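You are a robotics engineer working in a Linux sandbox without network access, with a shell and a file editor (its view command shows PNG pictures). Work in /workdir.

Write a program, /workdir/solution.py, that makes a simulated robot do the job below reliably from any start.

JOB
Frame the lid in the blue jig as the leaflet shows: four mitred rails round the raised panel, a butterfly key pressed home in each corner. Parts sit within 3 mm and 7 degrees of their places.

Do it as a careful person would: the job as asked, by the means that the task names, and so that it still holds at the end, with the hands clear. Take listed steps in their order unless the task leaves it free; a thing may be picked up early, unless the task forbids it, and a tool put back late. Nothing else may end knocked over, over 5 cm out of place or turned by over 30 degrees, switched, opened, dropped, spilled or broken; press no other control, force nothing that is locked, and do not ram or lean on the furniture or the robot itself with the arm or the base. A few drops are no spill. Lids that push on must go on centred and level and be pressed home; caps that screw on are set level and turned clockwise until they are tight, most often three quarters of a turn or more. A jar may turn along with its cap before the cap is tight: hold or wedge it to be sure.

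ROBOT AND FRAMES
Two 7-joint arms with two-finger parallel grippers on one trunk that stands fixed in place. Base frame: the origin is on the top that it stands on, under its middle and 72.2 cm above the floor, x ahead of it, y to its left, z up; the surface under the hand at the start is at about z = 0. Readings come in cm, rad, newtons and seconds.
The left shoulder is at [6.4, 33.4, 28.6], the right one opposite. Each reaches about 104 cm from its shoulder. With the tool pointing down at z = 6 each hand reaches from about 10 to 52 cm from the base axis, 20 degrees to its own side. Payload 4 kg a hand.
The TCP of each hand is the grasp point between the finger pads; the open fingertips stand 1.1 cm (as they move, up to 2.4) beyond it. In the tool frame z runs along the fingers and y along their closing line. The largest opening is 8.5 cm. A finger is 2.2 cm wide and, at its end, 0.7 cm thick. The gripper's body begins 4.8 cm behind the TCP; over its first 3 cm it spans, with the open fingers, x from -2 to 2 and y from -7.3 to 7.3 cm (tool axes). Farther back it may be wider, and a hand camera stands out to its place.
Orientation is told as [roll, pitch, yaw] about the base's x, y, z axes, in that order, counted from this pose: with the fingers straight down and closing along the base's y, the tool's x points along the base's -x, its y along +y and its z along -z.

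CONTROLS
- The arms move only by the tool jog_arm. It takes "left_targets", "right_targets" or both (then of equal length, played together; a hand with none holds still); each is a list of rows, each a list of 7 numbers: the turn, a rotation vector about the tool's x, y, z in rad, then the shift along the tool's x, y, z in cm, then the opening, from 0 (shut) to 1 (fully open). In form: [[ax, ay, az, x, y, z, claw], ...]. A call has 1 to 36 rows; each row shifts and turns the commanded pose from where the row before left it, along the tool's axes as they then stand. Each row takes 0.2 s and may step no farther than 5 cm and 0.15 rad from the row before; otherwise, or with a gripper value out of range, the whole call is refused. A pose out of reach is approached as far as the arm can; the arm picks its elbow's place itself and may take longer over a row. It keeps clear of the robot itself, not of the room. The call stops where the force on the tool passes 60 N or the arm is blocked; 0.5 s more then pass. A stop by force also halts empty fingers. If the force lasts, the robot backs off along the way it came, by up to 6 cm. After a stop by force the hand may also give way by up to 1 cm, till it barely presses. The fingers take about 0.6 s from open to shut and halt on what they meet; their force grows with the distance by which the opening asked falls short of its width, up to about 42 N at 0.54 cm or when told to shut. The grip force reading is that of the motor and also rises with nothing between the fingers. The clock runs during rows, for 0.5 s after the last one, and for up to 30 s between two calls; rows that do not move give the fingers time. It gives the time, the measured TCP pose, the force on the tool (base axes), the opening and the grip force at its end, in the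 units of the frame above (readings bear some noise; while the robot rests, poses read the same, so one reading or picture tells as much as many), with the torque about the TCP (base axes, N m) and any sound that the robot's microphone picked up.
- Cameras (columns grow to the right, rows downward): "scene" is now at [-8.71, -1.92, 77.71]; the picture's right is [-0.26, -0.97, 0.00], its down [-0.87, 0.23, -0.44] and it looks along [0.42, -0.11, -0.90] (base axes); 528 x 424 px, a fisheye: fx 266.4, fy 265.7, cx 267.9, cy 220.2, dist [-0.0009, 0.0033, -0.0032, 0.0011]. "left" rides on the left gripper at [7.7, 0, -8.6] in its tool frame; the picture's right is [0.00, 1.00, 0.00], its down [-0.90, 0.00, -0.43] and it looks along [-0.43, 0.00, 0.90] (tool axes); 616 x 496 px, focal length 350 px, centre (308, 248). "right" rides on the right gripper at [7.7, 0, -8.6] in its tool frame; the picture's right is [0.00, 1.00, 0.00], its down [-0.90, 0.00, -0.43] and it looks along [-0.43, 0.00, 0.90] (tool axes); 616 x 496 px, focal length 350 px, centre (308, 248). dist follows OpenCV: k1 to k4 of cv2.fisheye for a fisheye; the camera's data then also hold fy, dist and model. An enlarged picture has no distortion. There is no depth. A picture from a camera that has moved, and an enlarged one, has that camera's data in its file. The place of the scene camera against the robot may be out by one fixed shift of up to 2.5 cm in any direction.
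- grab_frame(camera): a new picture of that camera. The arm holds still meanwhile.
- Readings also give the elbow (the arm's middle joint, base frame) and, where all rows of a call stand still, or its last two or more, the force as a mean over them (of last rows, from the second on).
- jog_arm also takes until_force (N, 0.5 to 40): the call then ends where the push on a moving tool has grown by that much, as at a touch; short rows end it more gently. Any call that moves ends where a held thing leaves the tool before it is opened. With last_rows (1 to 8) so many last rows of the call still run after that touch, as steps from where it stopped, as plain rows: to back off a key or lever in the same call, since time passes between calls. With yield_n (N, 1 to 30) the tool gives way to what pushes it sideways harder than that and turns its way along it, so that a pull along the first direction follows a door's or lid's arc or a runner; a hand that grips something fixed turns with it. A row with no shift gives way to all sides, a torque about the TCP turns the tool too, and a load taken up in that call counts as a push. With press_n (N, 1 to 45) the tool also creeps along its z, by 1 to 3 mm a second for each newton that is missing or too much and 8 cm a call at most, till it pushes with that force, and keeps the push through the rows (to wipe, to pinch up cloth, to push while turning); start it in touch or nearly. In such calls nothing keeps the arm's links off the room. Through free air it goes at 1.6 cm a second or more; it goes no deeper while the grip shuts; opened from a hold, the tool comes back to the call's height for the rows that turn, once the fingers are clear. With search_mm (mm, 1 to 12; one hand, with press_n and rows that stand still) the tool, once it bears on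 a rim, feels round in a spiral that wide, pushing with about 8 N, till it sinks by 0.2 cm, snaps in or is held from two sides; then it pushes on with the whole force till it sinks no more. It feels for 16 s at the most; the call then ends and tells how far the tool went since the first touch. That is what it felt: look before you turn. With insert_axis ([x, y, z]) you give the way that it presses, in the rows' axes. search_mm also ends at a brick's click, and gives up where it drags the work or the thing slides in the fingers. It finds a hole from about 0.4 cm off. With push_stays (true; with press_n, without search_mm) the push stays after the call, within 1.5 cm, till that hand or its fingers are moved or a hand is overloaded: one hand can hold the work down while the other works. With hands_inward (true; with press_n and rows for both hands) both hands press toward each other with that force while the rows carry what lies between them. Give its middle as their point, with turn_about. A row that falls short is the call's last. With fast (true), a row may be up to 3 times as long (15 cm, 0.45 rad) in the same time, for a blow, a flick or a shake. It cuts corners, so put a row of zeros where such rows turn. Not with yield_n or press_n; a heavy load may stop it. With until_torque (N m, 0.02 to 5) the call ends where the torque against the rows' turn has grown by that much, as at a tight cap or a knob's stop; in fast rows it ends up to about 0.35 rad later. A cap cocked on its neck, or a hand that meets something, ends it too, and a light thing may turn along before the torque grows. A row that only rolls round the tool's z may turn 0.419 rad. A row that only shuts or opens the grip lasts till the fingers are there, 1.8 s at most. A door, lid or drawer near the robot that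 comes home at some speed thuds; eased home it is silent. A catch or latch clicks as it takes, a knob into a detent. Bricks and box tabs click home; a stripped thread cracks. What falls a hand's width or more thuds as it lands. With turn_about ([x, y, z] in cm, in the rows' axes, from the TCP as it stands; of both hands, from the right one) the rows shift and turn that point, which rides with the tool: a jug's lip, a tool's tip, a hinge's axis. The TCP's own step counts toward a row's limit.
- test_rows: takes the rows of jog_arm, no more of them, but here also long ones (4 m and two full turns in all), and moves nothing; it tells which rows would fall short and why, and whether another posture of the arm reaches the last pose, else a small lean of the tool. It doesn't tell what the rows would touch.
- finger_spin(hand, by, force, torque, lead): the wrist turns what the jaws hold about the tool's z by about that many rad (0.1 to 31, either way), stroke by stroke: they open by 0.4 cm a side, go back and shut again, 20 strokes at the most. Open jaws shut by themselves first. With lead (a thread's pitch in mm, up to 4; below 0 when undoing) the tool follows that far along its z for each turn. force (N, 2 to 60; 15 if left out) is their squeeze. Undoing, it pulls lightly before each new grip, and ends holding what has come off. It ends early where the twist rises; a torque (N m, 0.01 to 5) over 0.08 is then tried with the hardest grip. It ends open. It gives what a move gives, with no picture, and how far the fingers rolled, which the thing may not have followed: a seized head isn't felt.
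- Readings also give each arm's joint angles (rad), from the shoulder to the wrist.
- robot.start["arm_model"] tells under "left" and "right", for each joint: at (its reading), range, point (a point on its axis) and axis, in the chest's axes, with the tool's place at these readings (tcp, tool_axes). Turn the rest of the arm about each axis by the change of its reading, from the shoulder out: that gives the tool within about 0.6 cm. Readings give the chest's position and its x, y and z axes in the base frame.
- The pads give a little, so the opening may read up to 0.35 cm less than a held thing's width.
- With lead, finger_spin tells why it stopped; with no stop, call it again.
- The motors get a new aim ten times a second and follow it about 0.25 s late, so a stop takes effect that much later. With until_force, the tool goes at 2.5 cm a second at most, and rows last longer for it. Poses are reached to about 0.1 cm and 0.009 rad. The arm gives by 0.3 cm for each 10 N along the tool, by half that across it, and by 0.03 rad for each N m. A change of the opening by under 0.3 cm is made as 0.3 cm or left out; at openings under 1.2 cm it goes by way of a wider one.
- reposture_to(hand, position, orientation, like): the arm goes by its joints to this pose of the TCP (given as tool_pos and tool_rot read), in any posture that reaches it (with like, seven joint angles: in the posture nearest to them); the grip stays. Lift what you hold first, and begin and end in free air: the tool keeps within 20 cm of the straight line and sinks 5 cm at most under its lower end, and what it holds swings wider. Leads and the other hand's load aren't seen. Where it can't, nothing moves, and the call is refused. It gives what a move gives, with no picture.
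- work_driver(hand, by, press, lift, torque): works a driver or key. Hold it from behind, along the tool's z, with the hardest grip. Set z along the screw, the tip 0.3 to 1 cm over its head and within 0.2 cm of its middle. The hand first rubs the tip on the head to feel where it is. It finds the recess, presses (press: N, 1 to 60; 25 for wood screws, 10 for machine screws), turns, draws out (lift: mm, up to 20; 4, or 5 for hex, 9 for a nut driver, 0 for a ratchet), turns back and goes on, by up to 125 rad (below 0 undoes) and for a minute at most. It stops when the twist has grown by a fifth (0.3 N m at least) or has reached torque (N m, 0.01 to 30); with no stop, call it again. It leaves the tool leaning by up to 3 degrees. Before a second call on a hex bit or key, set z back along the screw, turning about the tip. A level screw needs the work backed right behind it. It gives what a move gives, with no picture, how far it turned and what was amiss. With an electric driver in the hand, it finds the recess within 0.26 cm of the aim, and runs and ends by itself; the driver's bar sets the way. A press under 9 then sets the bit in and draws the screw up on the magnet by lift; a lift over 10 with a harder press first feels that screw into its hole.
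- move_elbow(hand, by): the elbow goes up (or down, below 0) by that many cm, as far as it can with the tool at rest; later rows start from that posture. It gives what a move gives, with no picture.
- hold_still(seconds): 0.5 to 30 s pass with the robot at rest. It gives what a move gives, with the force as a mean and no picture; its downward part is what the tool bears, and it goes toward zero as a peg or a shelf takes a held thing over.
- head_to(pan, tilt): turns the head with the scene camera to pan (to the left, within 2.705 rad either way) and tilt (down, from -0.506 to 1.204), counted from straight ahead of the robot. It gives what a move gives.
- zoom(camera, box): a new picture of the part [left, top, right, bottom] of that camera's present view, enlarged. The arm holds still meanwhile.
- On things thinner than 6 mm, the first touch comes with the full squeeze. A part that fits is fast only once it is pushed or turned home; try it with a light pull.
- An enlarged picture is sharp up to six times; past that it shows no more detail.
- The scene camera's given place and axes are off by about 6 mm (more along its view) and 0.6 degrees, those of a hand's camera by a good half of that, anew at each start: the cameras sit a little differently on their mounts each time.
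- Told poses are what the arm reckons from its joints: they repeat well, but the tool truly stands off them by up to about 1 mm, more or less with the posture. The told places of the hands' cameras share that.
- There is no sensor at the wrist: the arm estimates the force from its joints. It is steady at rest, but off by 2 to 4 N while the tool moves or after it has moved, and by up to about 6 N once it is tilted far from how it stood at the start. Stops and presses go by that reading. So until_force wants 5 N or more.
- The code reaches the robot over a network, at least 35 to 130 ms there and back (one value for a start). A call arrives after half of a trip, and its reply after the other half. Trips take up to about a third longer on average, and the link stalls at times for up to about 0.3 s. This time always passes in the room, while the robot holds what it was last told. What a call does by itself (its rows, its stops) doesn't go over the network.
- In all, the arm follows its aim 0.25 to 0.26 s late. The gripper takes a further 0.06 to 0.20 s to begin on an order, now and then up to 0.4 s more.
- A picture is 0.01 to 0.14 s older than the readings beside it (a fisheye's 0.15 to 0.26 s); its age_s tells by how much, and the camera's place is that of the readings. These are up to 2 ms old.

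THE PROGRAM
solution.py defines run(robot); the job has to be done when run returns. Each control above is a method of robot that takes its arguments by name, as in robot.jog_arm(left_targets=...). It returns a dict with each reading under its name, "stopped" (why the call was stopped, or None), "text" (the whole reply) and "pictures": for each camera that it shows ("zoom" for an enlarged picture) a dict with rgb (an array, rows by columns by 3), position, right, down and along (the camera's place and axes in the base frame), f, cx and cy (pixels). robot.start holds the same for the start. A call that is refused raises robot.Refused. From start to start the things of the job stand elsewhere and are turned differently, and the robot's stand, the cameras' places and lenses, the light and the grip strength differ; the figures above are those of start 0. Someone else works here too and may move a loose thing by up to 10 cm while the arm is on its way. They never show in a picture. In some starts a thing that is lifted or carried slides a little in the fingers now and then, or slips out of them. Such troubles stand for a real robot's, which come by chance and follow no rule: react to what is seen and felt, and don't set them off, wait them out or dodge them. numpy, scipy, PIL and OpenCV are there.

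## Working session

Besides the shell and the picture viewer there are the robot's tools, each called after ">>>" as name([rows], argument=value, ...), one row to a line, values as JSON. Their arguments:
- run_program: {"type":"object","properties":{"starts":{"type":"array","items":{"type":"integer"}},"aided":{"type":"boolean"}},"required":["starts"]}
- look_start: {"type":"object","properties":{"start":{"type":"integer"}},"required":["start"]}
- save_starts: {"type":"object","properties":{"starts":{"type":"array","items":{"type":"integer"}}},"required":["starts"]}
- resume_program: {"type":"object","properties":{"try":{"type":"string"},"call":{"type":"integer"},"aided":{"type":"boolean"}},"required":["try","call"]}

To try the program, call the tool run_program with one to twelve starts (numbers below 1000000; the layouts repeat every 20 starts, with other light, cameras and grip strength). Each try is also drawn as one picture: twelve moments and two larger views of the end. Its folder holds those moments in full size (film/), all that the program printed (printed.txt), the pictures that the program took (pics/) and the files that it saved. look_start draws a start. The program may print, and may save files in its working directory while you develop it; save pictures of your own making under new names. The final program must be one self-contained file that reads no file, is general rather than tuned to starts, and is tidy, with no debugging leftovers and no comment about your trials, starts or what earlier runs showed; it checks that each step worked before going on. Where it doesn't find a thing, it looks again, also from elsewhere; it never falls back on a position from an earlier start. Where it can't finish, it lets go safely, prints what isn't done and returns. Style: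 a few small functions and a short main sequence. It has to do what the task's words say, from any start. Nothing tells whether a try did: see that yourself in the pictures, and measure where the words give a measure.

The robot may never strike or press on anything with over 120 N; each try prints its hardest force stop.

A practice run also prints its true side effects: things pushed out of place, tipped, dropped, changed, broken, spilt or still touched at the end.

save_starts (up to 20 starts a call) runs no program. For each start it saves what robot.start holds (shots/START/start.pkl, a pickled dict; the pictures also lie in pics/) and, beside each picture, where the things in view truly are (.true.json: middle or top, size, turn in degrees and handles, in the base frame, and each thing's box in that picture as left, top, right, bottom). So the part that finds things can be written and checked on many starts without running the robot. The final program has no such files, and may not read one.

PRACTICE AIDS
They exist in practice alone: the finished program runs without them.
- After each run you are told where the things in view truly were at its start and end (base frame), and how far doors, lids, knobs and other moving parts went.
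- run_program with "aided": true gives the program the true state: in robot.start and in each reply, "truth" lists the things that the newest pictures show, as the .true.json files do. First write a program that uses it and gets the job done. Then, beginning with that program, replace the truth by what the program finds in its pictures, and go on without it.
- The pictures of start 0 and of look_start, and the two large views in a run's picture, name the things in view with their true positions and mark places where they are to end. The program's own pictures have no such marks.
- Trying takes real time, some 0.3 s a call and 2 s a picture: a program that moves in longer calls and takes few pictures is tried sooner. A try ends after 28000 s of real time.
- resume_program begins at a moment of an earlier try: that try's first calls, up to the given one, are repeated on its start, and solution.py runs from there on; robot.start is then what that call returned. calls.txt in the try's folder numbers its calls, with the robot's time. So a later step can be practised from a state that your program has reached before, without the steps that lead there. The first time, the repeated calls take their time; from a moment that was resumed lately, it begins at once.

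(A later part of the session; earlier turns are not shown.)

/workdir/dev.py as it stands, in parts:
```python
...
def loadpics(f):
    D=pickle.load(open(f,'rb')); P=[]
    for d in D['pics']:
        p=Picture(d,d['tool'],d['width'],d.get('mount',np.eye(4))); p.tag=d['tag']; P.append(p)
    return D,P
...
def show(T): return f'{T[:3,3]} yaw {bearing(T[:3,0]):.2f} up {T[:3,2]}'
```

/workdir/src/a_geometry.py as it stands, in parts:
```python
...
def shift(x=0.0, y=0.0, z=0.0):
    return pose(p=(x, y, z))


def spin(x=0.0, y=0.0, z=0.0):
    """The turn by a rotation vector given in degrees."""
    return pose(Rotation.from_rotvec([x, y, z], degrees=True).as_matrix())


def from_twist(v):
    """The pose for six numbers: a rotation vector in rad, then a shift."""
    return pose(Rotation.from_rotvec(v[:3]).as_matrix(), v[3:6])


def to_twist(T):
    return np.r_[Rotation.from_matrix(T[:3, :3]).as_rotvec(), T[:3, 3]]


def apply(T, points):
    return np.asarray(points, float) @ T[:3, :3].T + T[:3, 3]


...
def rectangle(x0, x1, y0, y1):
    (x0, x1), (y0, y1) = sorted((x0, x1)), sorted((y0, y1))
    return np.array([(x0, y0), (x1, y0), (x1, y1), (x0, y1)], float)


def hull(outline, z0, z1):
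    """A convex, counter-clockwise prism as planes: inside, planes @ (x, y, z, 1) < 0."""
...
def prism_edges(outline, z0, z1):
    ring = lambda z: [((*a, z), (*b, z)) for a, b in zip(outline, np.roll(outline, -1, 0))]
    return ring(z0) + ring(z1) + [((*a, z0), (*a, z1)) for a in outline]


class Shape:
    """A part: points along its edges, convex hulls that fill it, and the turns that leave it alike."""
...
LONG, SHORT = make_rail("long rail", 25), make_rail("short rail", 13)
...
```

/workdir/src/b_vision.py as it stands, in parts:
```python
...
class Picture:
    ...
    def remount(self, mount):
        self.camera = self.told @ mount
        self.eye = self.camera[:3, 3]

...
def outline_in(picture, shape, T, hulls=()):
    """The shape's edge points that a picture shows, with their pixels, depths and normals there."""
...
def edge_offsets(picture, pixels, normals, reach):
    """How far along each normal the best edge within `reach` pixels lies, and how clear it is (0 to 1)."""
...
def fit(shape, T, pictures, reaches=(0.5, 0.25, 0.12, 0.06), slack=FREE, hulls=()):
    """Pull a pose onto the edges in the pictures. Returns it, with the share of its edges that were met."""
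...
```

>>> run_program(starts=[20,1,3,6,9,12,16,17,19,27], aided=true)

```text
start 20: the program ran to its end; ended at 80 s after 52 calls; force stops 0; side effects: none; picture: runs/009_start20/film.png
truly, at the start (base frame, cm): blue framing jig middle [37.4, -26.5, 2.7], turned -148.0 degrees; long mitred rail middle [27.2, -12.5, 2.1], turned -131.0 degrees; short mitred rail middle [8.3, -7.4, 2.1], turned 45.0 degrees; long mitred rail middle [17.7, -8.2, 2.1], turned 45.0 degrees; short mitred rail middle [27.2, 10.3, 1.8], turned -26.0 degrees; raised pine panel middle [50.9, -44.6, 2.6], turned 45.0 degrees; maple butterfly key middle [54.2, -49.0, 2.4], turned -2.0 degrees; maple butterfly key middle [44.4, -55.9, 1.2], turned -117.0 degrees; maple butterfly key middle [65.5, -58.5, 0.7], turned 11.0 degrees; maple butterfly key middle [69.0, -52.5, 2.4], turned 177.0 degrees; framed lid leaflet middle [58.7, -6.4, 13.3], turned -45.0 degrees; lid parts board middle [39.2, -25.8, 0.6], turned -45.0 degrees
truly, at the end (base frame, cm): blue framing jig middle [37.4, -26.5, 2.7], turned -148.0 degrees; long mitred rail middle [27.2, -12.5, 2.1], turned -131.0 degrees; short mitred rail middle [8.3, -7.4, 2.1], turned 45.0 degrees; long mitred rail middle [17.7, -8.2, 2.1], turned 45.0 degrees; short mitred rail middle [27.2, 10.3, 1.8], turned -26.0 degrees; raised pine panel middle [50.9, -44.6, 2.6], turned 45.0 degrees; maple butterfly key middle [54.2, -49.0, 2.4], turned -2.0 degrees; maple butterfly key middle [44.4, -55.9, 1.2], turned -117.0 degrees; maple butterfly key middle [65.5, -58.5, 0.7], turned 11.0 degrees; maple butterfly key middle [69.0, -52.5, 2.4], turned 177.0 degrees; lid parts board middle [39.2, -25.8,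 0.6], turned -45.0 degrees

start 1: the program ran to its end; ended at 82 s after 50 calls; force stops 0; side effects: none; picture: runs/009_start1/film.png
truly, at the start (base frame, cm): blue framing jig middle [33.6, -31.5, 2.7], turned -45.0 degrees; long mitred rail middle [19.2, -16.8, 2.1], turned 45.0 degrees; short mitred rail middle [4.8, -10.9, 2.1], turned 45.0 degrees; long mitred rail middle [14.1, -11.7, 2.1], turned 45.0 degrees; short mitred rail middle [20.9, 3.5, 2.1], turned -143.0 degrees; raised pine panel middle [47.4, -48.1, 2.6], turned 45.0 degrees; maple butterfly key middle [44.6, -65.5, 0.7], turned -32.0 degrees; maple butterfly key middle [45.1, -61.0, 2.4], turned 121.0 degrees; maple butterfly key middle [59.4, -44.7, 2.4], turned 86.0 degrees; maple butterfly key middle [59.3, -51.7, 2.4], turned -157.0 degrees; framed lid leaflet middle [55.1, -9.9, 13.3], turned -45.0 degrees; lid parts board middle [35.7, -29.4, 0.6], turned -45.0 degrees
truly, at the end (base frame, cm): blue framing jig middle [33.6, -31.5, 2.7], turned -45.0 degrees; long mitred rail middle [19.2, -16.8, 2.1], turned 45.0 degrees; short mitred rail middle [4.8, -10.9, 2.1], turned 45.0 degrees; long mitred rail middle [14.1, -11.7, 2.1], turned 45.0 degrees; short mitred rail middle [20.9, 3.5, 2.1], turned -143.0 degrees; raised pine panel middle [47.4, -48.1, 2.6], turned 45.0 degrees; maple butterfly key middle [44.6, -65.5, 0.7], turned -32.0 degrees; maple butterfly key middle [45.1, -61.0, 2.4], turned 121.0 degrees; maple butterfly key middle [59.4, -44.7, 2.4], turned 86.0 degrees; maple butterfly key middle [59.3, -51.7, 2.4], turned -157.0 degrees; lid parts board middle [35.7, -29.4, 0.6], turned -45.0 degrees; framed lid leaflet middle [55.1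, -9.9, 13.3], turned -45.0 degrees

start 3: the program ran to its end; ended at 83 s after 48 calls; force stops 0; side effects: none; picture: runs/009_start3/film.png
truly, at the start (base frame, cm): blue framing jig middle [39.1, -24.8, 2.6], turned 44.0 degrees; long mitred rail middle [29.8, -13.3, 2.1], turned 45.0 degrees; short mitred rail middle [15.4, -7.4, 2.1], turned 45.0 degrees; long mitred rail middle [24.7, -8.2, 2.1], turned 45.0 degrees; short mitred rail middle [23.0, 9.3, 1.8], turned 9.0 degrees; raised pine panel middle [58.0, -44.6, 2.6], turned 45.0 degrees; maple butterfly key middle [61.9, -63.7, 2.4], turned 176.0 degrees; maple butterfly key middle [67.2, -55.9, 2.4], turned -90.0 degrees; maple butterfly key middle [71.8, -45.1, 2.4], turned -112.0 degrees; maple butterfly key middle [64.3, -46.1, 2.4], turned 77.0 degrees; framed lid leaflet middle [65.7, -6.4, 13.3], turned -45.0 degrees; lid parts board middle [46.3, -25.8, 0.6], turned -45.0 degrees
truly, at the end (base frame, cm): blue framing jig middle [39.1, -24.8, 2.6], turned 44.0 degrees; long mitred rail middle [29.8, -13.3, 2.1], turned 45.0 degrees; short mitred rail middle [15.4, -7.4, 2.1], turned 45.0 degrees; long mitred rail middle [24.7, -8.2, 2.1], turned 45.0 degrees; short mitred rail middle [23.0, 9.3, 1.8], turned 9.0 degrees; raised pine panel middle [58.0, -44.6, 2.6], turned 45.0 degrees; maple butterfly key middle [67.2, -55.9, 2.4], turned -90.0 degrees; maple butterfly key middle [71.8, -45.1, 2.4], turned -112.0 degrees; maple butterfly key middle [64.3, -46.1, 2.4], turned 77.0 degrees; lid parts board middle [46.3, -25.8, 0.6], turned -45.0 degrees; framed lid leaflet middle [65.7, -6.4, 13.3], turned -45.0 degrees

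start 6: the program ran to its end; ended at 80 s after 50 calls; force stops 0; side effects: none; picture: runs/009_start6/film.png
truly, at the start (base frame, cm): blue framing jig middle [39.1, -22.8, 2.7], turned 46.0 degrees; long mitred rail middle [26.3, -9.8, 2.1], turned 45.0 degrees; short mitred rail middle [11.9, -3.8, 2.1], turned 45.0 degrees; long mitred rail middle [21.2, -4.7, 2.1], turned 45.0 degrees; short mitred rail middle [21.4, 11.9, 2.1], turned -154.0 degrees; raised pine panel middle [45.3, -51.0, 2.2], turned 146.0 degrees; maple butterfly key middle [60.0, -53.5, 2.4], turned 73.0 degrees; maple butterfly key middle [61.1, -57.9, 2.4], turned 62.0 degrees; maple butterfly key middle [65.1, -41.4, 2.4], turned -128.0 degrees; maple butterfly key middle [76.5, -48.7, 0.7], turned -143.0 degrees; framed lid leaflet middle [62.2, -2.9, 13.3], turned -45.0 degrees; lid parts board middle [42.8, -22.3, 0.6], turned -45.0 degrees
truly, at the end (base frame, cm): blue framing jig middle [39.1, -22.8, 2.7], turned 46.0 degrees; long mitred rail middle [26.3, -9.8, 2.1], turned 45.0 degrees; short mitred rail middle [11.9, -3.8, 2.1], turned 45.0 degrees; long mitred rail middle [21.2, -4.7, 2.1], turned 45.0 degrees; short mitred rail middle [21.4, 11.9, 2.1], turned -154.0 degrees; raised pine panel middle [45.3, -51.0, 2.2], turned 146.0 degrees; maple butterfly key middle [60.0, -53.5, 2.4], turned 73.0 degrees; maple butterfly key middle [61.1, -57.9, 2.4], turned 62.0 degrees; maple butterfly key middle [65.1, -41.4, 2.4], turned -128.0 degrees; maple butterfly key middle [76.5, -48.7, 0.7], turned -143.0 degrees; lid parts board middle [42.8, -22.3, 0.6], turned -45.0 degrees

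start 9: the program ran to its end; ended at 82 s after 50 calls; force stops 0; side effects: none; picture: runs/009_start9/film.png
truly, at the start (base frame, cm): blue framing jig middle [40.7, -24.4, 2.7], turned -45.0 degrees; long mitred rail middle [26.3, -9.8, 2.1], turned 45.0 degrees; short mitred rail middle [24.7, -29.9, 1.5], turned 145.0 degrees; long mitred rail middle [21.2, -4.7, 2.1], turned 45.0 degrees; short mitred rail middle [17.3, 8.7, 2.1], turned -21.0 degrees; raised pine panel middle [50.5, -44.3, 2.6], turned -128.0 degrees; maple butterfly key middle [63.4, -63.0, 0.7], turned -125.0 degrees; maple butterfly key middle [57.0, -57.1, 2.4], turned 24.0 degrees; maple butterfly key middle [71.5, -42.4, 2.4], turned -131.0 degrees; maple butterfly key middle [68.3, -49.5, 2.4], turned -44.0 degrees; framed lid leaflet middle [62.2, -2.9, 13.3], turned -45.0 degrees; lid parts board middle [42.8, -22.3, 0.6], turned -45.0 degrees
truly, at the end (base frame, cm): blue framing jig middle [40.7, -24.4, 2.7], turned -45.0 degrees; long mitred rail middle [26.3, -9.8, 2.1], turned 45.0 degrees; short mitred rail middle [24.7, -29.9, 1.5], turned 145.0 degrees; long mitred rail middle [21.2, -4.7, 2.1], turned 45.0 degrees; short mitred rail middle [17.3, 8.7, 2.1], turned -21.0 degrees; raised pine panel middle [50.5, -44.3, 2.6], turned -128.0 degrees; maple butterfly key middle [63.4, -63.0, 0.7], turned -125.0 degrees; maple butterfly key middle [57.0, -57.1, 2.4], turned 24.0 degrees; maple butterfly key middle [71.5, -42.4, 2.4], turned -131.0 degrees; maple butterfly key middle [68.3, -49.5, 2.4], turned -44.0 degrees; lid parts board middle [42.8, -22.3, 0.6], turned -45.0 degrees

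start 12: the program ran to its end; ended at 83 s after 50 calls; force stops 0; side effects: none; picture: runs/009_start12/film.png
truly, at the start (base frame, cm): blue framing jig middle [42.9, -31.3, 2.7], turned -7.0 degrees; long mitred rail middle [22.8, -13.3, 2.1], turned 45.0 degrees; short mitred rail middle [8.3, -7.4, 2.1], turned 45.0 degrees; long mitred rail middle [20.2, -7.3, 2.1], turned -133.0 degrees; short mitred rail middle [16.6, 7.3, 2.1], turned -86.0 degrees; raised pine panel middle [52.6, -57.4, 2.6], turned -139.0 degrees; maple butterfly key middle [63.0, -56.8, 2.4], turned 109.0 degrees; maple butterfly key middle [40.9, -55.8, 1.2], turned -61.0 degrees; maple butterfly key middle [62.6, -41.4, 2.4], turned -179.0 degrees; maple butterfly key middle [60.7, -47.3, 2.4], turned 105.0 degrees; framed lid leaflet middle [58.7, -6.4, 13.3], turned -45.0 degrees; lid parts board middle [39.2, -25.8, 0.6], turned -45.0 degrees
truly, at the end (base frame, cm): blue framing jig middle [42.9, -31.3, 2.7], turned -7.0 degrees; long mitred rail middle [22.8, -13.3, 2.1], turned 45.0 degrees; short mitred rail middle [8.3, -7.4, 2.1], turned 45.0 degrees; long mitred rail middle [20.2, -7.3, 2.1], turned -133.0 degrees; short mitred rail middle [16.6, 7.3, 2.1], turned -86.0 degrees; raised pine panel middle [52.6, -57.4, 2.6], turned -139.0 degrees; maple butterfly key middle [63.0, -56.8, 2.4], turned 109.0 degrees; maple butterfly key middle [40.9, -55.8, 1.2], turned -61.0 degrees; maple butterfly key middle [62.6, -41.4, 2.4], turned -179.0 degrees; maple butterfly key middle [60.7, -47.3, 2.4], turned 105.0 degrees; lid parts board middle [39.2, -25.8, 0.6], turned -45.0 degrees; framed lid leaflet middle [58.7, -6.4, 13.3], turned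 -45.0 degrees

start 16: the program ran to its end; ended at 84 s after 52 calls; force stops 0; side effects: none; picture: runs/009_start16/film.png
truly, at the start (base frame, cm): blue framing jig middle [42.1, -24.2, 2.7], turned 8.0 degrees; long mitred rail middle [26.3, -9.8, 2.1], turned 45.0 degrees; short mitred rail middle [11.9, -3.8, 2.1], turned 45.0 degrees; long mitred rail middle [21.2, -4.7, 2.1], turned 45.0 degrees; short mitred rail middle [33.0, 12.1, 1.8], turned 1.0 degrees; raised pine panel middle [54.4, -41.0, 2.6], turned 45.0 degrees; maple butterfly key middle [52.0, -51.1, 2.4], turned -123.0 degrees; maple butterfly key middle [57.8, -62.5, 1.2], turned 110.0 degrees; maple butterfly key middle [71.2, -53.6, 0.7], turned 167.0 degrees; maple butterfly key middle [68.6, -47.1, 2.4], turned -87.0 degrees; framed lid leaflet middle [62.2, -2.9, 13.3], turned -45.0 degrees; lid parts board middle [42.8, -22.3, 0.6], turned -45.0 degrees
truly, at the end (base frame, cm): blue framing jig middle [42.1, -24.2, 2.7], turned 8.0 degrees; long mitred rail middle [26.3, -9.8, 2.1], turned 45.0 degrees; short mitred rail middle [11.9, -3.8, 2.1], turned 45.0 degrees; long mitred rail middle [21.2, -4.7, 2.1], turned 45.0 degrees; short mitred rail middle [33.0, 12.1, 1.8], turned 1.0 degrees; raised pine panel middle [54.4, -41.0, 2.6], turned 45.0 degrees; maple butterfly key middle [52.0, -51.1, 2.4], turned -123.0 degrees; maple butterfly key middle [57.8, -62.5, 1.2], turned 110.0 degrees; maple butterfly key middle [71.2, -53.6, 0.7], turned 167.0 degrees; maple butterfly key middle [68.6, -47.1, 2.4], turned -87.0 degrees; lid parts board middle [42.8, -22.3, 0.6], turned -45.0 degrees; framed lid leaflet middle [62.2, -2.9, 13.3], turned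 -45.0 degrees

start 17: the program ran to its end; ended at 81 s after 52 calls; force stops 0; side effects: none; picture: runs/009_start17/film.png
truly, at the start (base frame, cm): blue framing jig middle [40.7, -24.4, 2.7], turned -45.0 degrees; long mitred rail middle [26.3, -9.8, 2.1], turned 45.0 degrees; short mitred rail middle [27.4, -35.1, 0.9], turned -12.0 degrees; long mitred rail middle [21.2, -4.7, 2.1], turned 45.0 degrees; short mitred rail middle [27.6, 16.2, 2.0], turned -133.0 degrees; raised pine panel middle [60.8, -62.3, 2.4], turned -109.0 degrees; maple butterfly key middle [46.4, -54.6, 1.2], turned -148.0 degrees; maple butterfly key middle [49.6, -54.0, 0.7], turned -61.0 degrees; maple butterfly key middle [65.8, -44.5, 2.4], turned 145.0 degrees; maple butterfly key middle [72.8, -44.3, 2.4], turned -118.0 degrees; framed lid leaflet middle [62.2, -2.8, 13.3], turned -45.0 degrees; lid parts board middle [42.8, -22.3, 0.6], turned -45.0 degrees
truly, at the end (base frame, cm): blue framing jig middle [40.7, -24.4, 2.7], turned -45.0 degrees; long mitred rail middle [26.3, -9.8, 2.1], turned 45.0 degrees; short mitred rail middle [27.4, -35.1, 0.9], turned -12.0 degrees; long mitred rail middle [21.2, -4.7, 2.1], turned 45.0 degrees; short mitred rail middle [27.6, 16.2, 2.0], turned -133.0 degrees; raised pine panel middle [60.8, -62.3, 2.4], turned -109.0 degrees; maple butterfly key middle [46.4, -54.6, 1.2], turned -148.0 degrees; maple butterfly key middle [49.6, -54.0, 0.7], turned -61.0 degrees; maple butterfly key middle [65.8, -44.5, 2.4], turned 145.0 degrees; maple butterfly key middle [72.8, -44.3, 2.4], turned -118.0 degrees; lid parts board middle [42.8, -22.3, 0.6], turned -45.0 degrees; framed lid leaflet middle [62.2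, -2.8, 13.3], turned -45.0 degrees

start 19: the program ran to its end; ended at 74 s after 44 calls; force stops 0; side effects: none; picture: runs/009_start19/film.png
truly, at the start (base frame, cm): blue framing jig middle [37.1, -27.9, 2.7], turned -45.0 degrees; long mitred rail middle [25.9, -12.9, 2.1], turned 46.0 degrees; short mitred rail middle [8.3, -7.4, 2.1], turned 45.0 degrees; long mitred rail middle [17.7, -8.2, 2.1], turned 45.0 degrees; short mitred rail middle [26.1, 11.6, 1.6], turned -45.0 degrees; raised pine panel middle [41.2, -52.2, 2.5], turned 40.0 degrees; maple butterfly key middle [62.7, -57.2, 2.4], turned -78.0 degrees; maple butterfly key middle [60.2, -48.2, 2.4], turned -144.0 degrees; maple butterfly key middle [65.3, -52.6, 2.4], turned 15.0 degrees; framed lid leaflet middle [58.7, -6.4, 13.3], turned -45.0 degrees; lid parts board middle [39.2, -25.8, 0.6], turned -45.0 degrees
truly, at the end (base frame, cm): blue framing jig middle [37.1, -27.9, 2.7], turned -45.0 degrees; long mitred rail middle [25.9, -12.9, 2.1], turned 46.0 degrees; short mitred rail middle [8.3, -7.4, 2.1], turned 45.0 degrees; long mitred rail middle [17.7, -8.2, 2.1], turned 45.0 degrees; short mitred rail middle [26.1, 11.6, 1.6], turned -45.0 degrees; raised pine panel middle [41.2, -52.2, 2.5], turned 40.0 degrees; maple butterfly key middle [62.7, -57.2, 2.4], turned -78.0 degrees; maple butterfly key middle [60.2, -48.2, 2.4], turned -144.0 degrees; maple butterfly key middle [65.3, -52.6, 2.4], turned 15.0 degrees; lid parts board middle [39.2, -25.8, 0.6], turned -45.0 degrees

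start 27: the program ran to its end; ended at 81 s after 54 calls; force stops 0; side effects: none; picture: runs/009_start27/film.png
truly, at the start (base frame, cm): blue framing jig middle [40.7, -24.4, 2.7], turned -45.0 degrees; long mitred rail middle [26.3, -9.8, 2.1], turned 45.0 degrees; short mitred rail middle [11.9, -3.8, 2.1], turned 45.0 degrees; long mitred rail middle [23.1, -1.6, 2.1], turned 50.0 degrees; short mitred rail middle [17.1, 9.6, 2.0], turned 102.0 degrees; raised pine panel middle [51.3, -42.7, 2.6], turned -144.0 degrees; maple butterfly key middle [68.4, -57.9, 1.2], turned 81.0 degrees; maple butterfly key middle [65.0, -59.5, 1.2], turned -98.0 degrees; maple butterfly key middle [72.9, -46.5, 2.4], turned 149.0 degrees; maple butterfly key middle [72.5, -54.3, 0.7], turned 35.0 degrees; framed lid leaflet middle [62.2, -2.9, 13.3], turned -45.0 degrees; lid parts board middle [42.8, -22.3, 0.6], turned -45.0 degrees
truly, at the end (base frame, cm): blue framing jig middle [40.7, -24.4, 2.7], turned -45.0 degrees; long mitred rail middle [26.3, -9.8, 2.1], turned 45.0 degrees; short mitred rail middle [11.9, -3.8, 2.1], turned 45.0 degrees; long mitred rail middle [23.1, -1.6, 2.1], turned 50.0 degrees; short mitred rail middle [17.1, 9.6, 2.0], turned 102.0 degrees; raised pine panel middle [51.3, -42.7, 2.6], turned -144.0 degrees; maple butterfly key middle [68.4, -57.9, 1.2], turned 81.0 degrees; maple butterfly key middle [65.0, -59.5, 1.2], turned -98.0 degrees; maple butterfly key middle [72.9, -46.5, 2.4], turned 149.0 degrees; maple butterfly key middle [72.5, -54.3, 0.7], turned 35.0 degrees; lid parts board middle [42.8, -22.3, 0.6], turned -45.0 degrees
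```

```bash
cd /workdir; for s in 20 1 3 6 9 12 16 17 19 27; do cp runs/009_start$s/data.pkl data/s$s.pkl; cat runs/009_start$s/printed.txt; done
cat > ba.py <<'E'
from dev import *
def jig(v):
    a,b,c,d,e,f,h,X,Y,H=v
    base=rectangle(-X,X,-Y,Y)
    edges,hulls=prism_edges(base,-H,0)[:8],[hull(base,-H,0)]
    for x,y in itertools.product((1,-1),repeat=2):
        edges+=prism_edges(np.array([(a,b),(e,b),(e,d),(c,d),(c,f),(a,f)])*(x,y),0,h)[6:12]
        hulls+=[hull(rectangle(e*x,c*x,b*y,d*y),0,h),hull(rectangle(a*x,c*x,f*y,d*y),0,h)]
    return edges,hulls
def ba(P,maker,v0,Ts,mount,free_mount=True,free_f=True,reaches=(.5,.25,.12,.08,.08),free_dims=True):
    v=np.array(v0,float); fs=0; f0=[p.f for p in P]; v0=v.copy()
    E0=np.array(maker(v)[0],float); n=np.maximum(2,np.round(norm(E0[:,1]-E0[:,0],axis=1)/.15)).astype(int)
    idx=np.repeat(np.arange(len(n)),n); fr=np.concatenate([(np.arange(k)+1)/(k+1) for k in n])[:,None]
    def pts(v):
        E=np.array(maker(v)[0],float); return E[idx,0]*(1-fr)+E[idx,1]*fr
    for r in reaches:
        obs=[]; e,h=maker(v); S=Shape('',e,h,1,[]); S.points=pts(v); S.tangents=(E0[idx,1]-E0[idx,0]); S.tangents/=norm(S.tangents,axis=1)[:,None]
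        for p,f in zip(P,f0):
            p.remount(mount); p.f=f*(1+fs)
            for k,T in enumerate(Ts):
                W,px,dep,nr=outline_in(p,S,T)
                if len(W)<30: continue
                off,cl=edge_offsets(p,px,nr,max(2,r*p.f/np.median(dep)))
                from scipy.spatial import cKDTree
                ii=cKDTree(apply(T,S.points)).query(W)[1]
                obs.append((p,f,k,ii,px+off[:,None]*nr,nr,cl,dep))
        def res(x):
            M=mount@from_twist(x[:6]); Q=pts(v+x[7:7+len(v)]); out=[]
            for p,f,k,ii,q,nr,cl,dep in obs:
                L=apply(inv(p.told@M)@Ts[k]@from_twist(x[7+len(v)+6*k:][:6]),Q[ii])
                out.append(((p.centre+f*(1+fs+x[6])*L[:,:2]/L[:,2:]-q)*nr).sum(1)*np.sqrt(cl)*dep/f)
            return np.concatenate(out+[x[:6]*(1e-3 if free_mount else 1e3),x[6:7]*(1e-3 if free_f else 1e4),(v+x[7:7+len(v)]-v0)*(.1 if free_dims else 1e3)])
        s=optimize.least_squares(res,np.zeros(7+len(v)+6*len(Ts)),loss='cauchy',f_scale=r*.25,max_nfev=8,x_scale='jac'); x=s.x
        mount=mount@from_twist(x[:6]); fs+=x[6]; Ts=[T@from_twist(x[7+len(v)+6*k:][:6]) for k,T in enumerate(Ts)]; v=v+x[7:7+len(v)]
    for p,f in zip(P,f0): p.f=f*(1+fs); p.remount(mount)
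    return v,Ts,mount,fs,np.median(np.abs(s.fun))
if __name__=='__main__':
  for s in (7,20,1,3,9,12):
    D,P=loadpics(f'data/s{s}.pkl'); J=[t for t in D['truth'] if 'jig' in t['name']][0]
    T=shift(*J['centre'][:2],3.2)@spin(z=J['yaw'])
    v,Ts,M,fs,r=ba([p for p in P if p.tag in('survey','jig','long','panel')],jig,[12.65,6.65,14.4,8.4,8.6,3.6,.9,15,9,2],[T],np.eye(4))
    print(s,v,'f',round(fs,4),'res',round(r,4),'\n   ',to_twist(M),show(Ts[0]),J['centre'],J['yaw'])
E
time python3 ba.py
```

```text
7 [12.543  6.552 14.258  8.257  8.518  3.535  0.896 14.962  8.974  1.611] f 0.0006 res 0.0156 
    [-0.005  0.002  0.012  0.088 -0.028 -0.01 ] [ 40.67  -24.558   3.262] yaw -45.08 up [-0.     0.003  1.   ] [40.7, -24.4, 2.7] -45.0
20 [12.489  6.526 14.244  8.268  8.481  3.508  0.897 14.924  8.972  1.567] f 0.004 res 0.0211 
    [-0.005  0.004  0.009  0.027  0.244 -0.543] [ 37.376 -26.487   3.236] yaw -147.88 up [ 0.004 -0.007  1.   ] [37.4, -26.5, 2.7] -148.0
1 [12.498  6.536 14.217  8.233  8.485  3.527  0.92  14.926  8.965  1.527] f 0.0052 res 0.017 
    [ 0.002  0.001  0.001  0.057  0.091 -0.196] [ 33.495 -31.529   3.305] yaw -44.99 up [ 0.002 -0.001  1.   ] [33.6, -31.5, 2.7] -45.0
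3 [12.529  6.526 14.282  8.306  8.508  3.506  0.918 14.976  8.998  1.502] f -0.0023 res 0.0169 
    [-0.004  0.001 -0.004  0.294 -0.102  0.66 ] [ 38.999 -24.834   3.061] yaw 44.03 up [-0.003 -0.009  1.   ] [39.1, -24.8, 2.6] 44.0
9 [12.552  6.557 14.297  8.285  8.523  3.533  0.909 14.999  9.004  1.555] f -0.0012 res 0.0163 
    [-0.005  0.006 -0.005  0.174 -0.14   0.499] [ 40.729 -24.423   2.98 ] yaw -45.01 up [0.002 0.001 1.   ] [40.7, -24.4, 2.7] -45.0
12 [12.554  6.566 14.302  8.311  8.514  3.532  0.914 14.984  9.02   1.57 ] f -0.0014 res 0.0259 
    [-0.004 -0.003 -0.005 -0.045 -0.375 -0.003] [ 43.072 -31.237   2.92 ] yaw -7.26 up [-0.002 -0.004  1.   ] [42.9, -31.3, 2.7] -7.0
real	0m12.055s
user	0m21.093s
sys	0m0.291s
```

```bash
cd /workdir; cat > ba2.py <<'E'
from ba import *
def panel(v):
    X,Y,h0,a,b,h1,dx,dy=v
    body,field=rectangle(-X,X,-Y,Y),rectangle(-a,a,-b,b); D=np.array([(dx,0),(0,dy),(-dx,0),(0,-dy)])
    return prism_edges(body,-1.4,h0)+prism_edges(field,h0,h1)+prism_edges(D,0,h1)[4:8],[hull(body,-1.4,h0),hull(field,h0,h1)]
def rail(v):
    tip,W,h,n0,n1,dep,c=v; middle=tip-W
    notch=[(c-n0,0),(c-n1,dep),(c+n1,dep),(c+n0,0)]
    end=[(tip-2*W,-W)]+[(middle+(a-d)/2**.5,(a+d)/2**.5) for a,d in notch]+[(tip,W)]
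    o=np.array(end+[(-x,y) for x,y in end[::-1]])
    return prism_edges(o,-h,.9),[hull(o[[0,5,6,11]],-h,.9)]
for s in (7,20,1,3,9,12):
    D,P=loadpics(f'data/s{s}.pkl'); J=[t for t in D['truth'] if 'jig' in t['name']][0]
    T=shift(*J['centre'][:2],3.2)@spin(z=J['yaw'])
    v,Ts,M,fs,r=ba([p for p in P if p.tag in('survey','jig','long','panel')],jig,[12.56,6.56,14.3,8.3,8.53,3.53,.9,15,9,1.55],[T],np.eye(4),free_f=False,free_dims=False)
    t=[t for t in D['truth'] if 'panel' in t['name']][0]; T=shift(*t['centre'])@spin(z=t['yaw'])
    v,Ts,_,_,r=ba([p for p in P if p.tag=='panel'],panel,[8.85,2.85,.4,8.25,2.25,1.4,3.9,1.3],[T],M,False,False,(.4,.25,.12,.08,.08))
    print(s,v,round(r,3),show(Ts[0]),t['centre'],t['yaw'])
    t=[t for t in D['truth'] if 'long' in t['name']][0]; T=shift(*t['centre'])@spin(z=t['yaw'])
    Q=[p for p in P if p.tag=='long']
    for p in Q: p.remount(M)
    T=max((fit(LONG,T@spin(z=a),Q) for a in (0,180)),key=lambda r:r[1])[0]
    v,Ts,_,_,r=ba(Q,rail,[12.5,1.8,.9,.425,.775,1.22,0],[T],M,False,False,(.25,.12,.08,.08))
    print('   ',v,round(r,3),show(Ts[0]),t['centre'],t['yaw'])
E
time python3 ba2.py
```

```text
7 [8.563 2.611 0.356 8.155 2.186 1.444 4.362 1.411] 0.011 [ 51.216 -42.731   3.428] yaw -143.91 up [-0.012  0.012  1.   ] [51.3, -42.7, 2.6] -144.0
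    [12.501  1.78   0.9    0.413  0.745  1.222 -0.003] 0.017 [26.273 -9.971  2.061] yaw -135.05 up [-0.014 -0.003  1.   ] [26.3, -9.8, 2.1] 45.0
20 [10.321  3.319 -1.18   9.343  2.379  0.162  4.556  1.468] 0.015 [ 50.947 -44.485   0.2  ] yaw 44.90 up [-0.025 -0.011  1.   ] [50.9, -44.6, 2.6] 45.0
    [12.426  1.779  1.025  0.386  0.713  1.224 -0.022] 0.013 [ 27.191 -12.53    2.31 ] yaw 48.71 up [ 0.015 -0.014  1.   ] [27.2, -12.5, 2.1] -131.0
1 [ 8.77   2.829 -1.402  8.298  2.082 -0.502  3.933  1.273] 0.007 [ 47.298 -48.081   4.666] yaw 44.94 up [ 0.002 -0.003  1.   ] [47.4, -48.1, 2.6] 45.0
    [12.332  1.787  0.918  0.41   0.753  1.202  0.041] 0.009 [ 19.211 -16.955   2.399] yaw -134.98 up [ 0.008 -0.002  1.   ] [19.2, -16.8, 2.1] 45.0
3 [ 8.848  2.863 -1.397  8.056  2.086 -0.397  3.922  1.266] 0.008 [ 57.86  -44.67    4.501] yaw 44.82 up [-0.001 -0.001  1.   ] [58.0, -44.6, 2.6] 45.0
    [12.502  1.794  0.997  0.373  0.705  1.224 -0.016] 0.011 [ 29.793 -13.298   2.104] yaw -135.15 up [-0.015  0.015  1.   ] [29.8, -13.3, 2.1] 45.0
9 [ 8.85   2.856 -1.371  8.062  2.063 -0.374  3.957  1.28 ] 0.012 [ 50.573 -44.333   4.295] yaw -127.54 up [-0.003  0.001  1.   ] [50.5, -44.3, 2.6] -128.0
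    [12.423  1.788  0.944  0.408  0.753  1.211  0.018] 0.012 [26.377 -9.812  2.03 ] yaw -134.94 up [ 0.009 -0.001  1.   ] [26.3, -9.8, 2.1] 45.0
12 [ 8.908  2.872 -1.402  8.157  2.131 -0.501  4.017  1.277] 0.009 [ 52.786 -57.497   4.116] yaw -138.88 up [-0.005 -0.006  1.   ] [52.6, -57.4, 2.6] -139.0
    [12.54   1.791  1.188  0.391  0.724  1.247 -0.032] 0.01 [ 22.959 -13.251   1.894] yaw -134.95 up [-0.023  0.017  1.   ] [22.8, -13.3, 2.1] 45.0
real	0m21.029s
user	0m33.132s
sys	0m0.525s
```

```bash
cd /workdir && ls -la . src exp data runs | head -120 && cat build.sh && cat src/a_geometry.py
```

```text
.:
total 120
drwxr-xr-x 10 agent agent  4096 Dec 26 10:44 .
drwxr-xr-x 22 root  root   4096 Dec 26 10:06 ..
-rw-r--r--  1 agent agent  2756 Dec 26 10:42 ba.py
-rw-r--r--  1 agent agent  1603 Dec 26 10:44 ba2.py
-rwxr-xr-x  1 agent agent   111 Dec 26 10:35 build.sh
drwxr-xr-x  2 agent agent  4096 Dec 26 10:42 data
-rw-r--r--  1 agent agent  1440 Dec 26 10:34 dev.py
drwxr-xr-x  2 agent agent  4096 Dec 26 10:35 exp
-rw-r--r--  1 agent agent  2787 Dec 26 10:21 lib0.py
-rw-r--r--  1 agent agent  4325 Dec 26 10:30 lib1.py
-rw-r--r--  1 agent agent   449 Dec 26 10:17 m.py
-rw-r--r--  1 agent agent   736 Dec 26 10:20 meas.py
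-rw-r--r--  1 agent agent   374 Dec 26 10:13 mont.py
-rw-r--r--  1 agent agent   611 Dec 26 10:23 mount.py
-rw-r--r--  1 agent agent   876 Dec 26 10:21 park.py
drwxr-xr-x  2 agent agent  4096 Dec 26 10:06 pics
-rw-r--r--  1 agent agent  1131 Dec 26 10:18 room.py
drwxr-xr-x 19 agent agent  4096 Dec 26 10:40 runs
drwxr-xr-x 22 agent agent  4096 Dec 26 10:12 shots
-rw-r--r--  1 agent agent 20143 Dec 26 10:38 solution.py
drwxr-xr-x  2 agent agent  4096 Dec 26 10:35 src
drwxr-xr-x  3 agent agent  4096 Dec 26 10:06 start0
-rw-r--r--  1 agent agent   298 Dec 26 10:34 t1.py
-rw-r--r--  1 agent agent   696 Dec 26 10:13 tab.py
drwxr-xr-x  2 agent agent  4096 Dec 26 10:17 view

data:
total 252628
drwxr-xr-x  2 agent agent     4096 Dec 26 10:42 .
drwxr-xr-x 10 agent agent     4096 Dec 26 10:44 ..
-rw-r--r--  1 agent agent 19265064 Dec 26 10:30 cal0.pkl
-rw-r--r--  1 agent agent 21095499 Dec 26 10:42 s1.pkl
-rw-r--r--  1 agent agent 21095499 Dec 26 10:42 s12.pkl
-rw-r--r--  1 agent agent 22929433 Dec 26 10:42 s16.pkl
-rw-r--r--  1 agent agent 22929433 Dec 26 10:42 s17.pkl
-rw-r--r--  1 agent agent 17427174 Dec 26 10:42 s19.pkl
-rw-r--r--  1 agent agent 22929433 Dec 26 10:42 s20.pkl
-rw-r--r--  1 agent agent 24763367 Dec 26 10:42 s27.pkl
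-rw-r--r--  1 agent agent 19261565 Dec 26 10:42 s3.pkl
-rw-r--r--  1 agent agent 21095499 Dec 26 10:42 s6.pkl
-rw-r--r--  1 agent agent 24763367 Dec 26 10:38 s7.pkl
-rw-r--r--  1 agent agent 21095499 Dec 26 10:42 s9.pkl

exp:
total 12
drwxr-xr-x  2 agent agent 4096 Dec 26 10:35 .
drwxr-xr-x 10 agent agent 4096 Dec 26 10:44 ..
-rw-r--r--  1 agent agent 1838 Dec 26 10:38 collect.py

runs:
total 76
drwxr-xr-x 19 agent agent 4096 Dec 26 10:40 .
drwxr-xr-x 10 agent agent 4096 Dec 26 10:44 ..
drwxr-xr-x  3 agent agent 4096 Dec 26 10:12 002_start1
drwxr-xr-x  4 agent agent 4096 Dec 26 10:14 003_start0
drwxr-xr-x  4 agent agent 4096 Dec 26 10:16 004_start0
drwxr-xr-x  4 agent agent 4096 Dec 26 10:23 005_start1
drwxr-xr-x  4 agent agent 4096 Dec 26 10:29 006_start0
drwxr-xr-x  4 agent agent 4096 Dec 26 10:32 007_start0
drwxr-xr-x  4 agent agent 4096 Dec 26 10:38 008_start7
drwxr-xr-x  4 agent agent 4096 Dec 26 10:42 009_start1
drwxr-xr-x  4 agent agent 4096 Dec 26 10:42 009_start12
drwxr-xr-x  4 agent agent 4096 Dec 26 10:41 009_start16
drwxr-xr-x  4 agent agent 4096 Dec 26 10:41 009_start17
drwxr-xr-x  4 agent agent 4096 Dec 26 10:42 009_start19
drwxr-xr-x  4 agent agent 4096 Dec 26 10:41 009_start20
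drwxr-xr-x  4 agent agent 4096 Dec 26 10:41 009_start27
drwxr-xr-x  4 agent agent 4096 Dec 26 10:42 009_start3
drwxr-xr-x  4 agent agent 4096 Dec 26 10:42 009_start6
drwxr-xr-x  4 agent agent 4096 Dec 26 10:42 009_start9

src:
total 32
drwxr-xr-x  2 agent agent 4096 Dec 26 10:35 .
drwxr-xr-x 10 agent agent 4096 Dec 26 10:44 ..
-rw-r--r--  1 agent agent 6560 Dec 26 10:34 a_geometry.py
-rw-r--r--  1 agent agent 5595 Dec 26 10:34 b_vision.py
-rw-r--r--  1 agent agent 6150 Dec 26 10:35 c_arm.py
#!/bin/bash
# usage: build.sh [extra files]  -> solution.py
cd /workdir; cat src/[a-y]_*.py "$@" > solution.py
"""Frame the lid in the blue jig: long rails, short rails, panel, then four butterfly keys.

The right arm does the work and finds everything with its hand camera, by fitting the
edges of the known shapes to the pictures. Lengths are in cm; poses are 4 x 4 matrices.
"""
import itertools

import cv2
import numpy as np
from numpy.linalg import inv, norm
from scipy import ndimage, optimize, signal
from scipy.spatial.transform import Rotation

# ---------------------------------------------------------------- poses


def pose(R=np.eye(3), p=(0, 0, 0)):
    T = np.eye(4)
    T[:3, :3], T[:3, 3] = R, p
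    return T


def shift(x=0.0, y=0.0, z=0.0):
    return pose(p=(x, y, z))


def spin(x=0.0, y=0.0, z=0.0):
    """The turn by a rotation vector given in degrees."""
    return pose(Rotation.from_rotvec([x, y, z], degrees=True).as_matrix())


def from_twist(v):
    """The pose for six numbers: a rotation vector in rad, then a shift."""
    return pose(Rotation.from_rotvec(v[:3]).as_matrix(), v[3:6])


def to_twist(T):
    return np.r_[Rotation.from_matrix(T[:3, :3]).as_rotvec(), T[:3, 3]]


def apply(T, points):
    return np.asarray(points, float) @ T[:3, :3].T + T[:3, 3]


def apart(A, B):
    """The distance and the angle in degrees between two poses."""
    v = to_twist(inv(A) @ B)
    return norm(v[3:]), np.degrees(norm(v[:3]))


def bearing(v):
    return np.degrees(np.arctan2(v[1], v[0]))


def wrap(degrees):
    return (degrees + 180) % 360 - 180


def grid(*axes):
    return np.array(list(itertools.product(*axes)), float)


# ---------------------------------------------------------------- shapes


def rectangle(x0, x1, y0, y1):
    (x0, x1), (y0, y1) = sorted((x0, x1)), sorted((y0, y1))
    return np.array([(x0, y0), (x1, y0), (x1, y1), (x0, y1)], float)


def hull(outline, z0, z1):
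    """A convex, counter-clockwise prism as planes: inside, planes @ (x, y, z, 1) < 0."""
    outline = np.asarray(outline, float)
    side = np.roll(outline, -1, 0) - outline
    out = side[:, ::-1] * (1, -1) / norm(side, axis=1, keepdims=True)
    walls = np.c_[out, np.zeros(len(out)), -(out * outline).sum(1)]
    return np.vstack([walls, (0, 0, 1, -z1), (0, 0, -1, z0)])


def prism_edges(outline, z0, z1):
    ring = lambda z: [((*a, z), (*b, z)) for a, b in zip(outline, np.roll(outline, -1, 0))]
    return ring(z0) + ring(z1) + [((*a, z0), (*a, z1)) for a in outline]


class Shape:
    """A part: points along its edges, convex hulls that fill it, and the turns that leave it alike."""

    def __init__(self, name, edges, hulls, spacing, alike):
        self.name, self.hulls, self.alike = name, hulls, [np.eye(4)] + alike
        points, tangents = [], []
        for a, b in np.array(edges, float):
            n = max(2, round(norm(b - a) / spacing))
            points += [a + (b - a) * (i + 1) / (n + 1) for i in range(n)]
            tangents += [(b - a) / norm(b - a)] * n
        self.points, self.tangents = np.array(points), np.array(tangents)
        self.half = np.abs(np.array(edges)).max((0, 1))

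    def placed(self, T):
        return [planes @ inv(T) for planes in self.hulls]


def make_rail(name, length):
    """The outer edge lies at +y; half a key's pocket is cut through the middle of each mitre."""
    tip, middle = length / 2, length / 2 - 1.8
    notch = [(-0.425, 0), (-0.775, 1.22), (0.775, 1.22), (0.425, 0)]
    end = [(tip - 3.6, -1.8)] + [(middle + (a - d) / 2 ** 0.5, (a + d) / 2 ** 0.5) for a, d in notch] + [(tip, 1.8)]
    outline = np.array(end + [(-x, y) for x, y in end[::-1]])
    return Shape(name, prism_edges(outline, -0.9, 0.9), [hull(outline[[0, 5, 6, 11]], -0.9, 0.9)], 0.15, [spin(y=180)])


def make_key():
    wing = np.array([(0, -0.35), (1.2, -0.7), (1.2, 0.7), (0, 0.35)])
    edges = prism_edges(np.vstack([wing[:3], -wing[:3]]), -1.2, 1.2)
    return Shape("key", edges, [hull(wing, -1.2, 1.2), hull(-wing, -1.2, 1.2)], 0.1,
                 [spin(z=180), spin(x=180), spin(y=180)])


def make_panel():
    body, field = rectangle(-8.85, 8.85, -2.85, 2.85), rectangle(-8.25, 8.25, -2.25, 2.25)
    edges = prism_edges(body, -1.4, 0.4) + prism_edges(field, 0.4, 1.4) + prism_edges(DIAMOND, 0, 1.4)[4:8]
    return Shape("panel", edges, [hull(body, -1.4, 0.4), hull(field, 0.4, 1.4)], 0.2, [spin(z=180)])


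def make_jig():
    """The origin lies in the middle of the floor on which the frame is laid."""
    edges, hulls = prism_edges(rectangle(-15, 15, -9, 9), -2, 0), [hull(rectangle(-15, 15, -9, 9), -2, 0)]
    (a, b), (c, d), (e, f) = (12.6, 6.6), (14.4, 8.4), (8.6, 3.6)
    for x, y in itertools.product((1, -1), repeat=2):
        edges += prism_edges(np.array([(a, b), (e, b), (e, d), (c, d), (c, f), (a, f)]) * (x, y), 0, 0.9)
        hulls += [hull(rectangle(e * x, c * x, b * y, d * y), 0, 0.9), hull(rectangle(a * x, c * x, f * y, d * y), 0, 0.9)]
    return Shape("jig", edges, hulls, 0.25, [spin(z=180)])


def make_board():
    outline = rectangle(-40, 40, -16, 16)
    return Shape("board", prism_edges(outline, -0.6, 0.6), [hull(outline, -0.6, 0.6)], 0.6, [spin(z=180)])


DIAMOND = np.array([(3.9, 0), (0, 1.3), (-3.9, 0), (0, -1.3)])
LONG, SHORT = make_rail("long rail", 25), make_rail("short rail", 13)
KEY, PANEL, JIG, BOARD = make_key(), make_panel(), make_jig(), make_board()


def tip_depth(width):
    """How far the fingertips stand beyond the TCP at an opening."""
    return 2.4 + 5.715 * (np.sqrt(1 - (width / 11.43 - 0.103) ** 2) - 0.9947)


def gripper_hulls(width, margin=0.0):
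    """Fingers, their links and the palm, in the tool frame."""
    inner, tip, m = width / 2, tip_depth(width), margin
    boxes = [(1.15, inner, inner + 0.8, tip - 3.9, tip), (1.4, inner + 0.3, inner + 1.9, tip - 6.5, tip - 1.9),
             (2.0, inner + 0.9, max(6.5, inner + 3.6), -9, tip - 4.8), (2.0, 0, 5, -9, -4.6)]
    return [hull(rectangle(-x - m, x + m, side * (y0 - m), side * (y1 + m)), z0 - m, z1 + m)
            for x, y0, y1, z0, z1 in boxes for side in (1, -1)]


def clearance(points, hulls):
    """A lower bound on each point's distance from the hulls; below zero inside."""
    return np.min([(points @ h[:, :3].T + h[:, 3]).max(-1) for h in hulls], 0)


def hidden(points, eye, hulls):
    """Whether a hull stands between each point and the eye."""
    out = np.zeros(len(points), bool)
    for h in hulls:
        start = points @ h[:, :3].T + h[:, 3] + 0.01
        rate = (eye - points) @ h[:, :3].T + 1e-12
        t = -start / rate
        out |= np.where(rate < 0, t, 0).max(1).clip(0) < np.where(rate > 0, t, 1).min(1)
    return out
```

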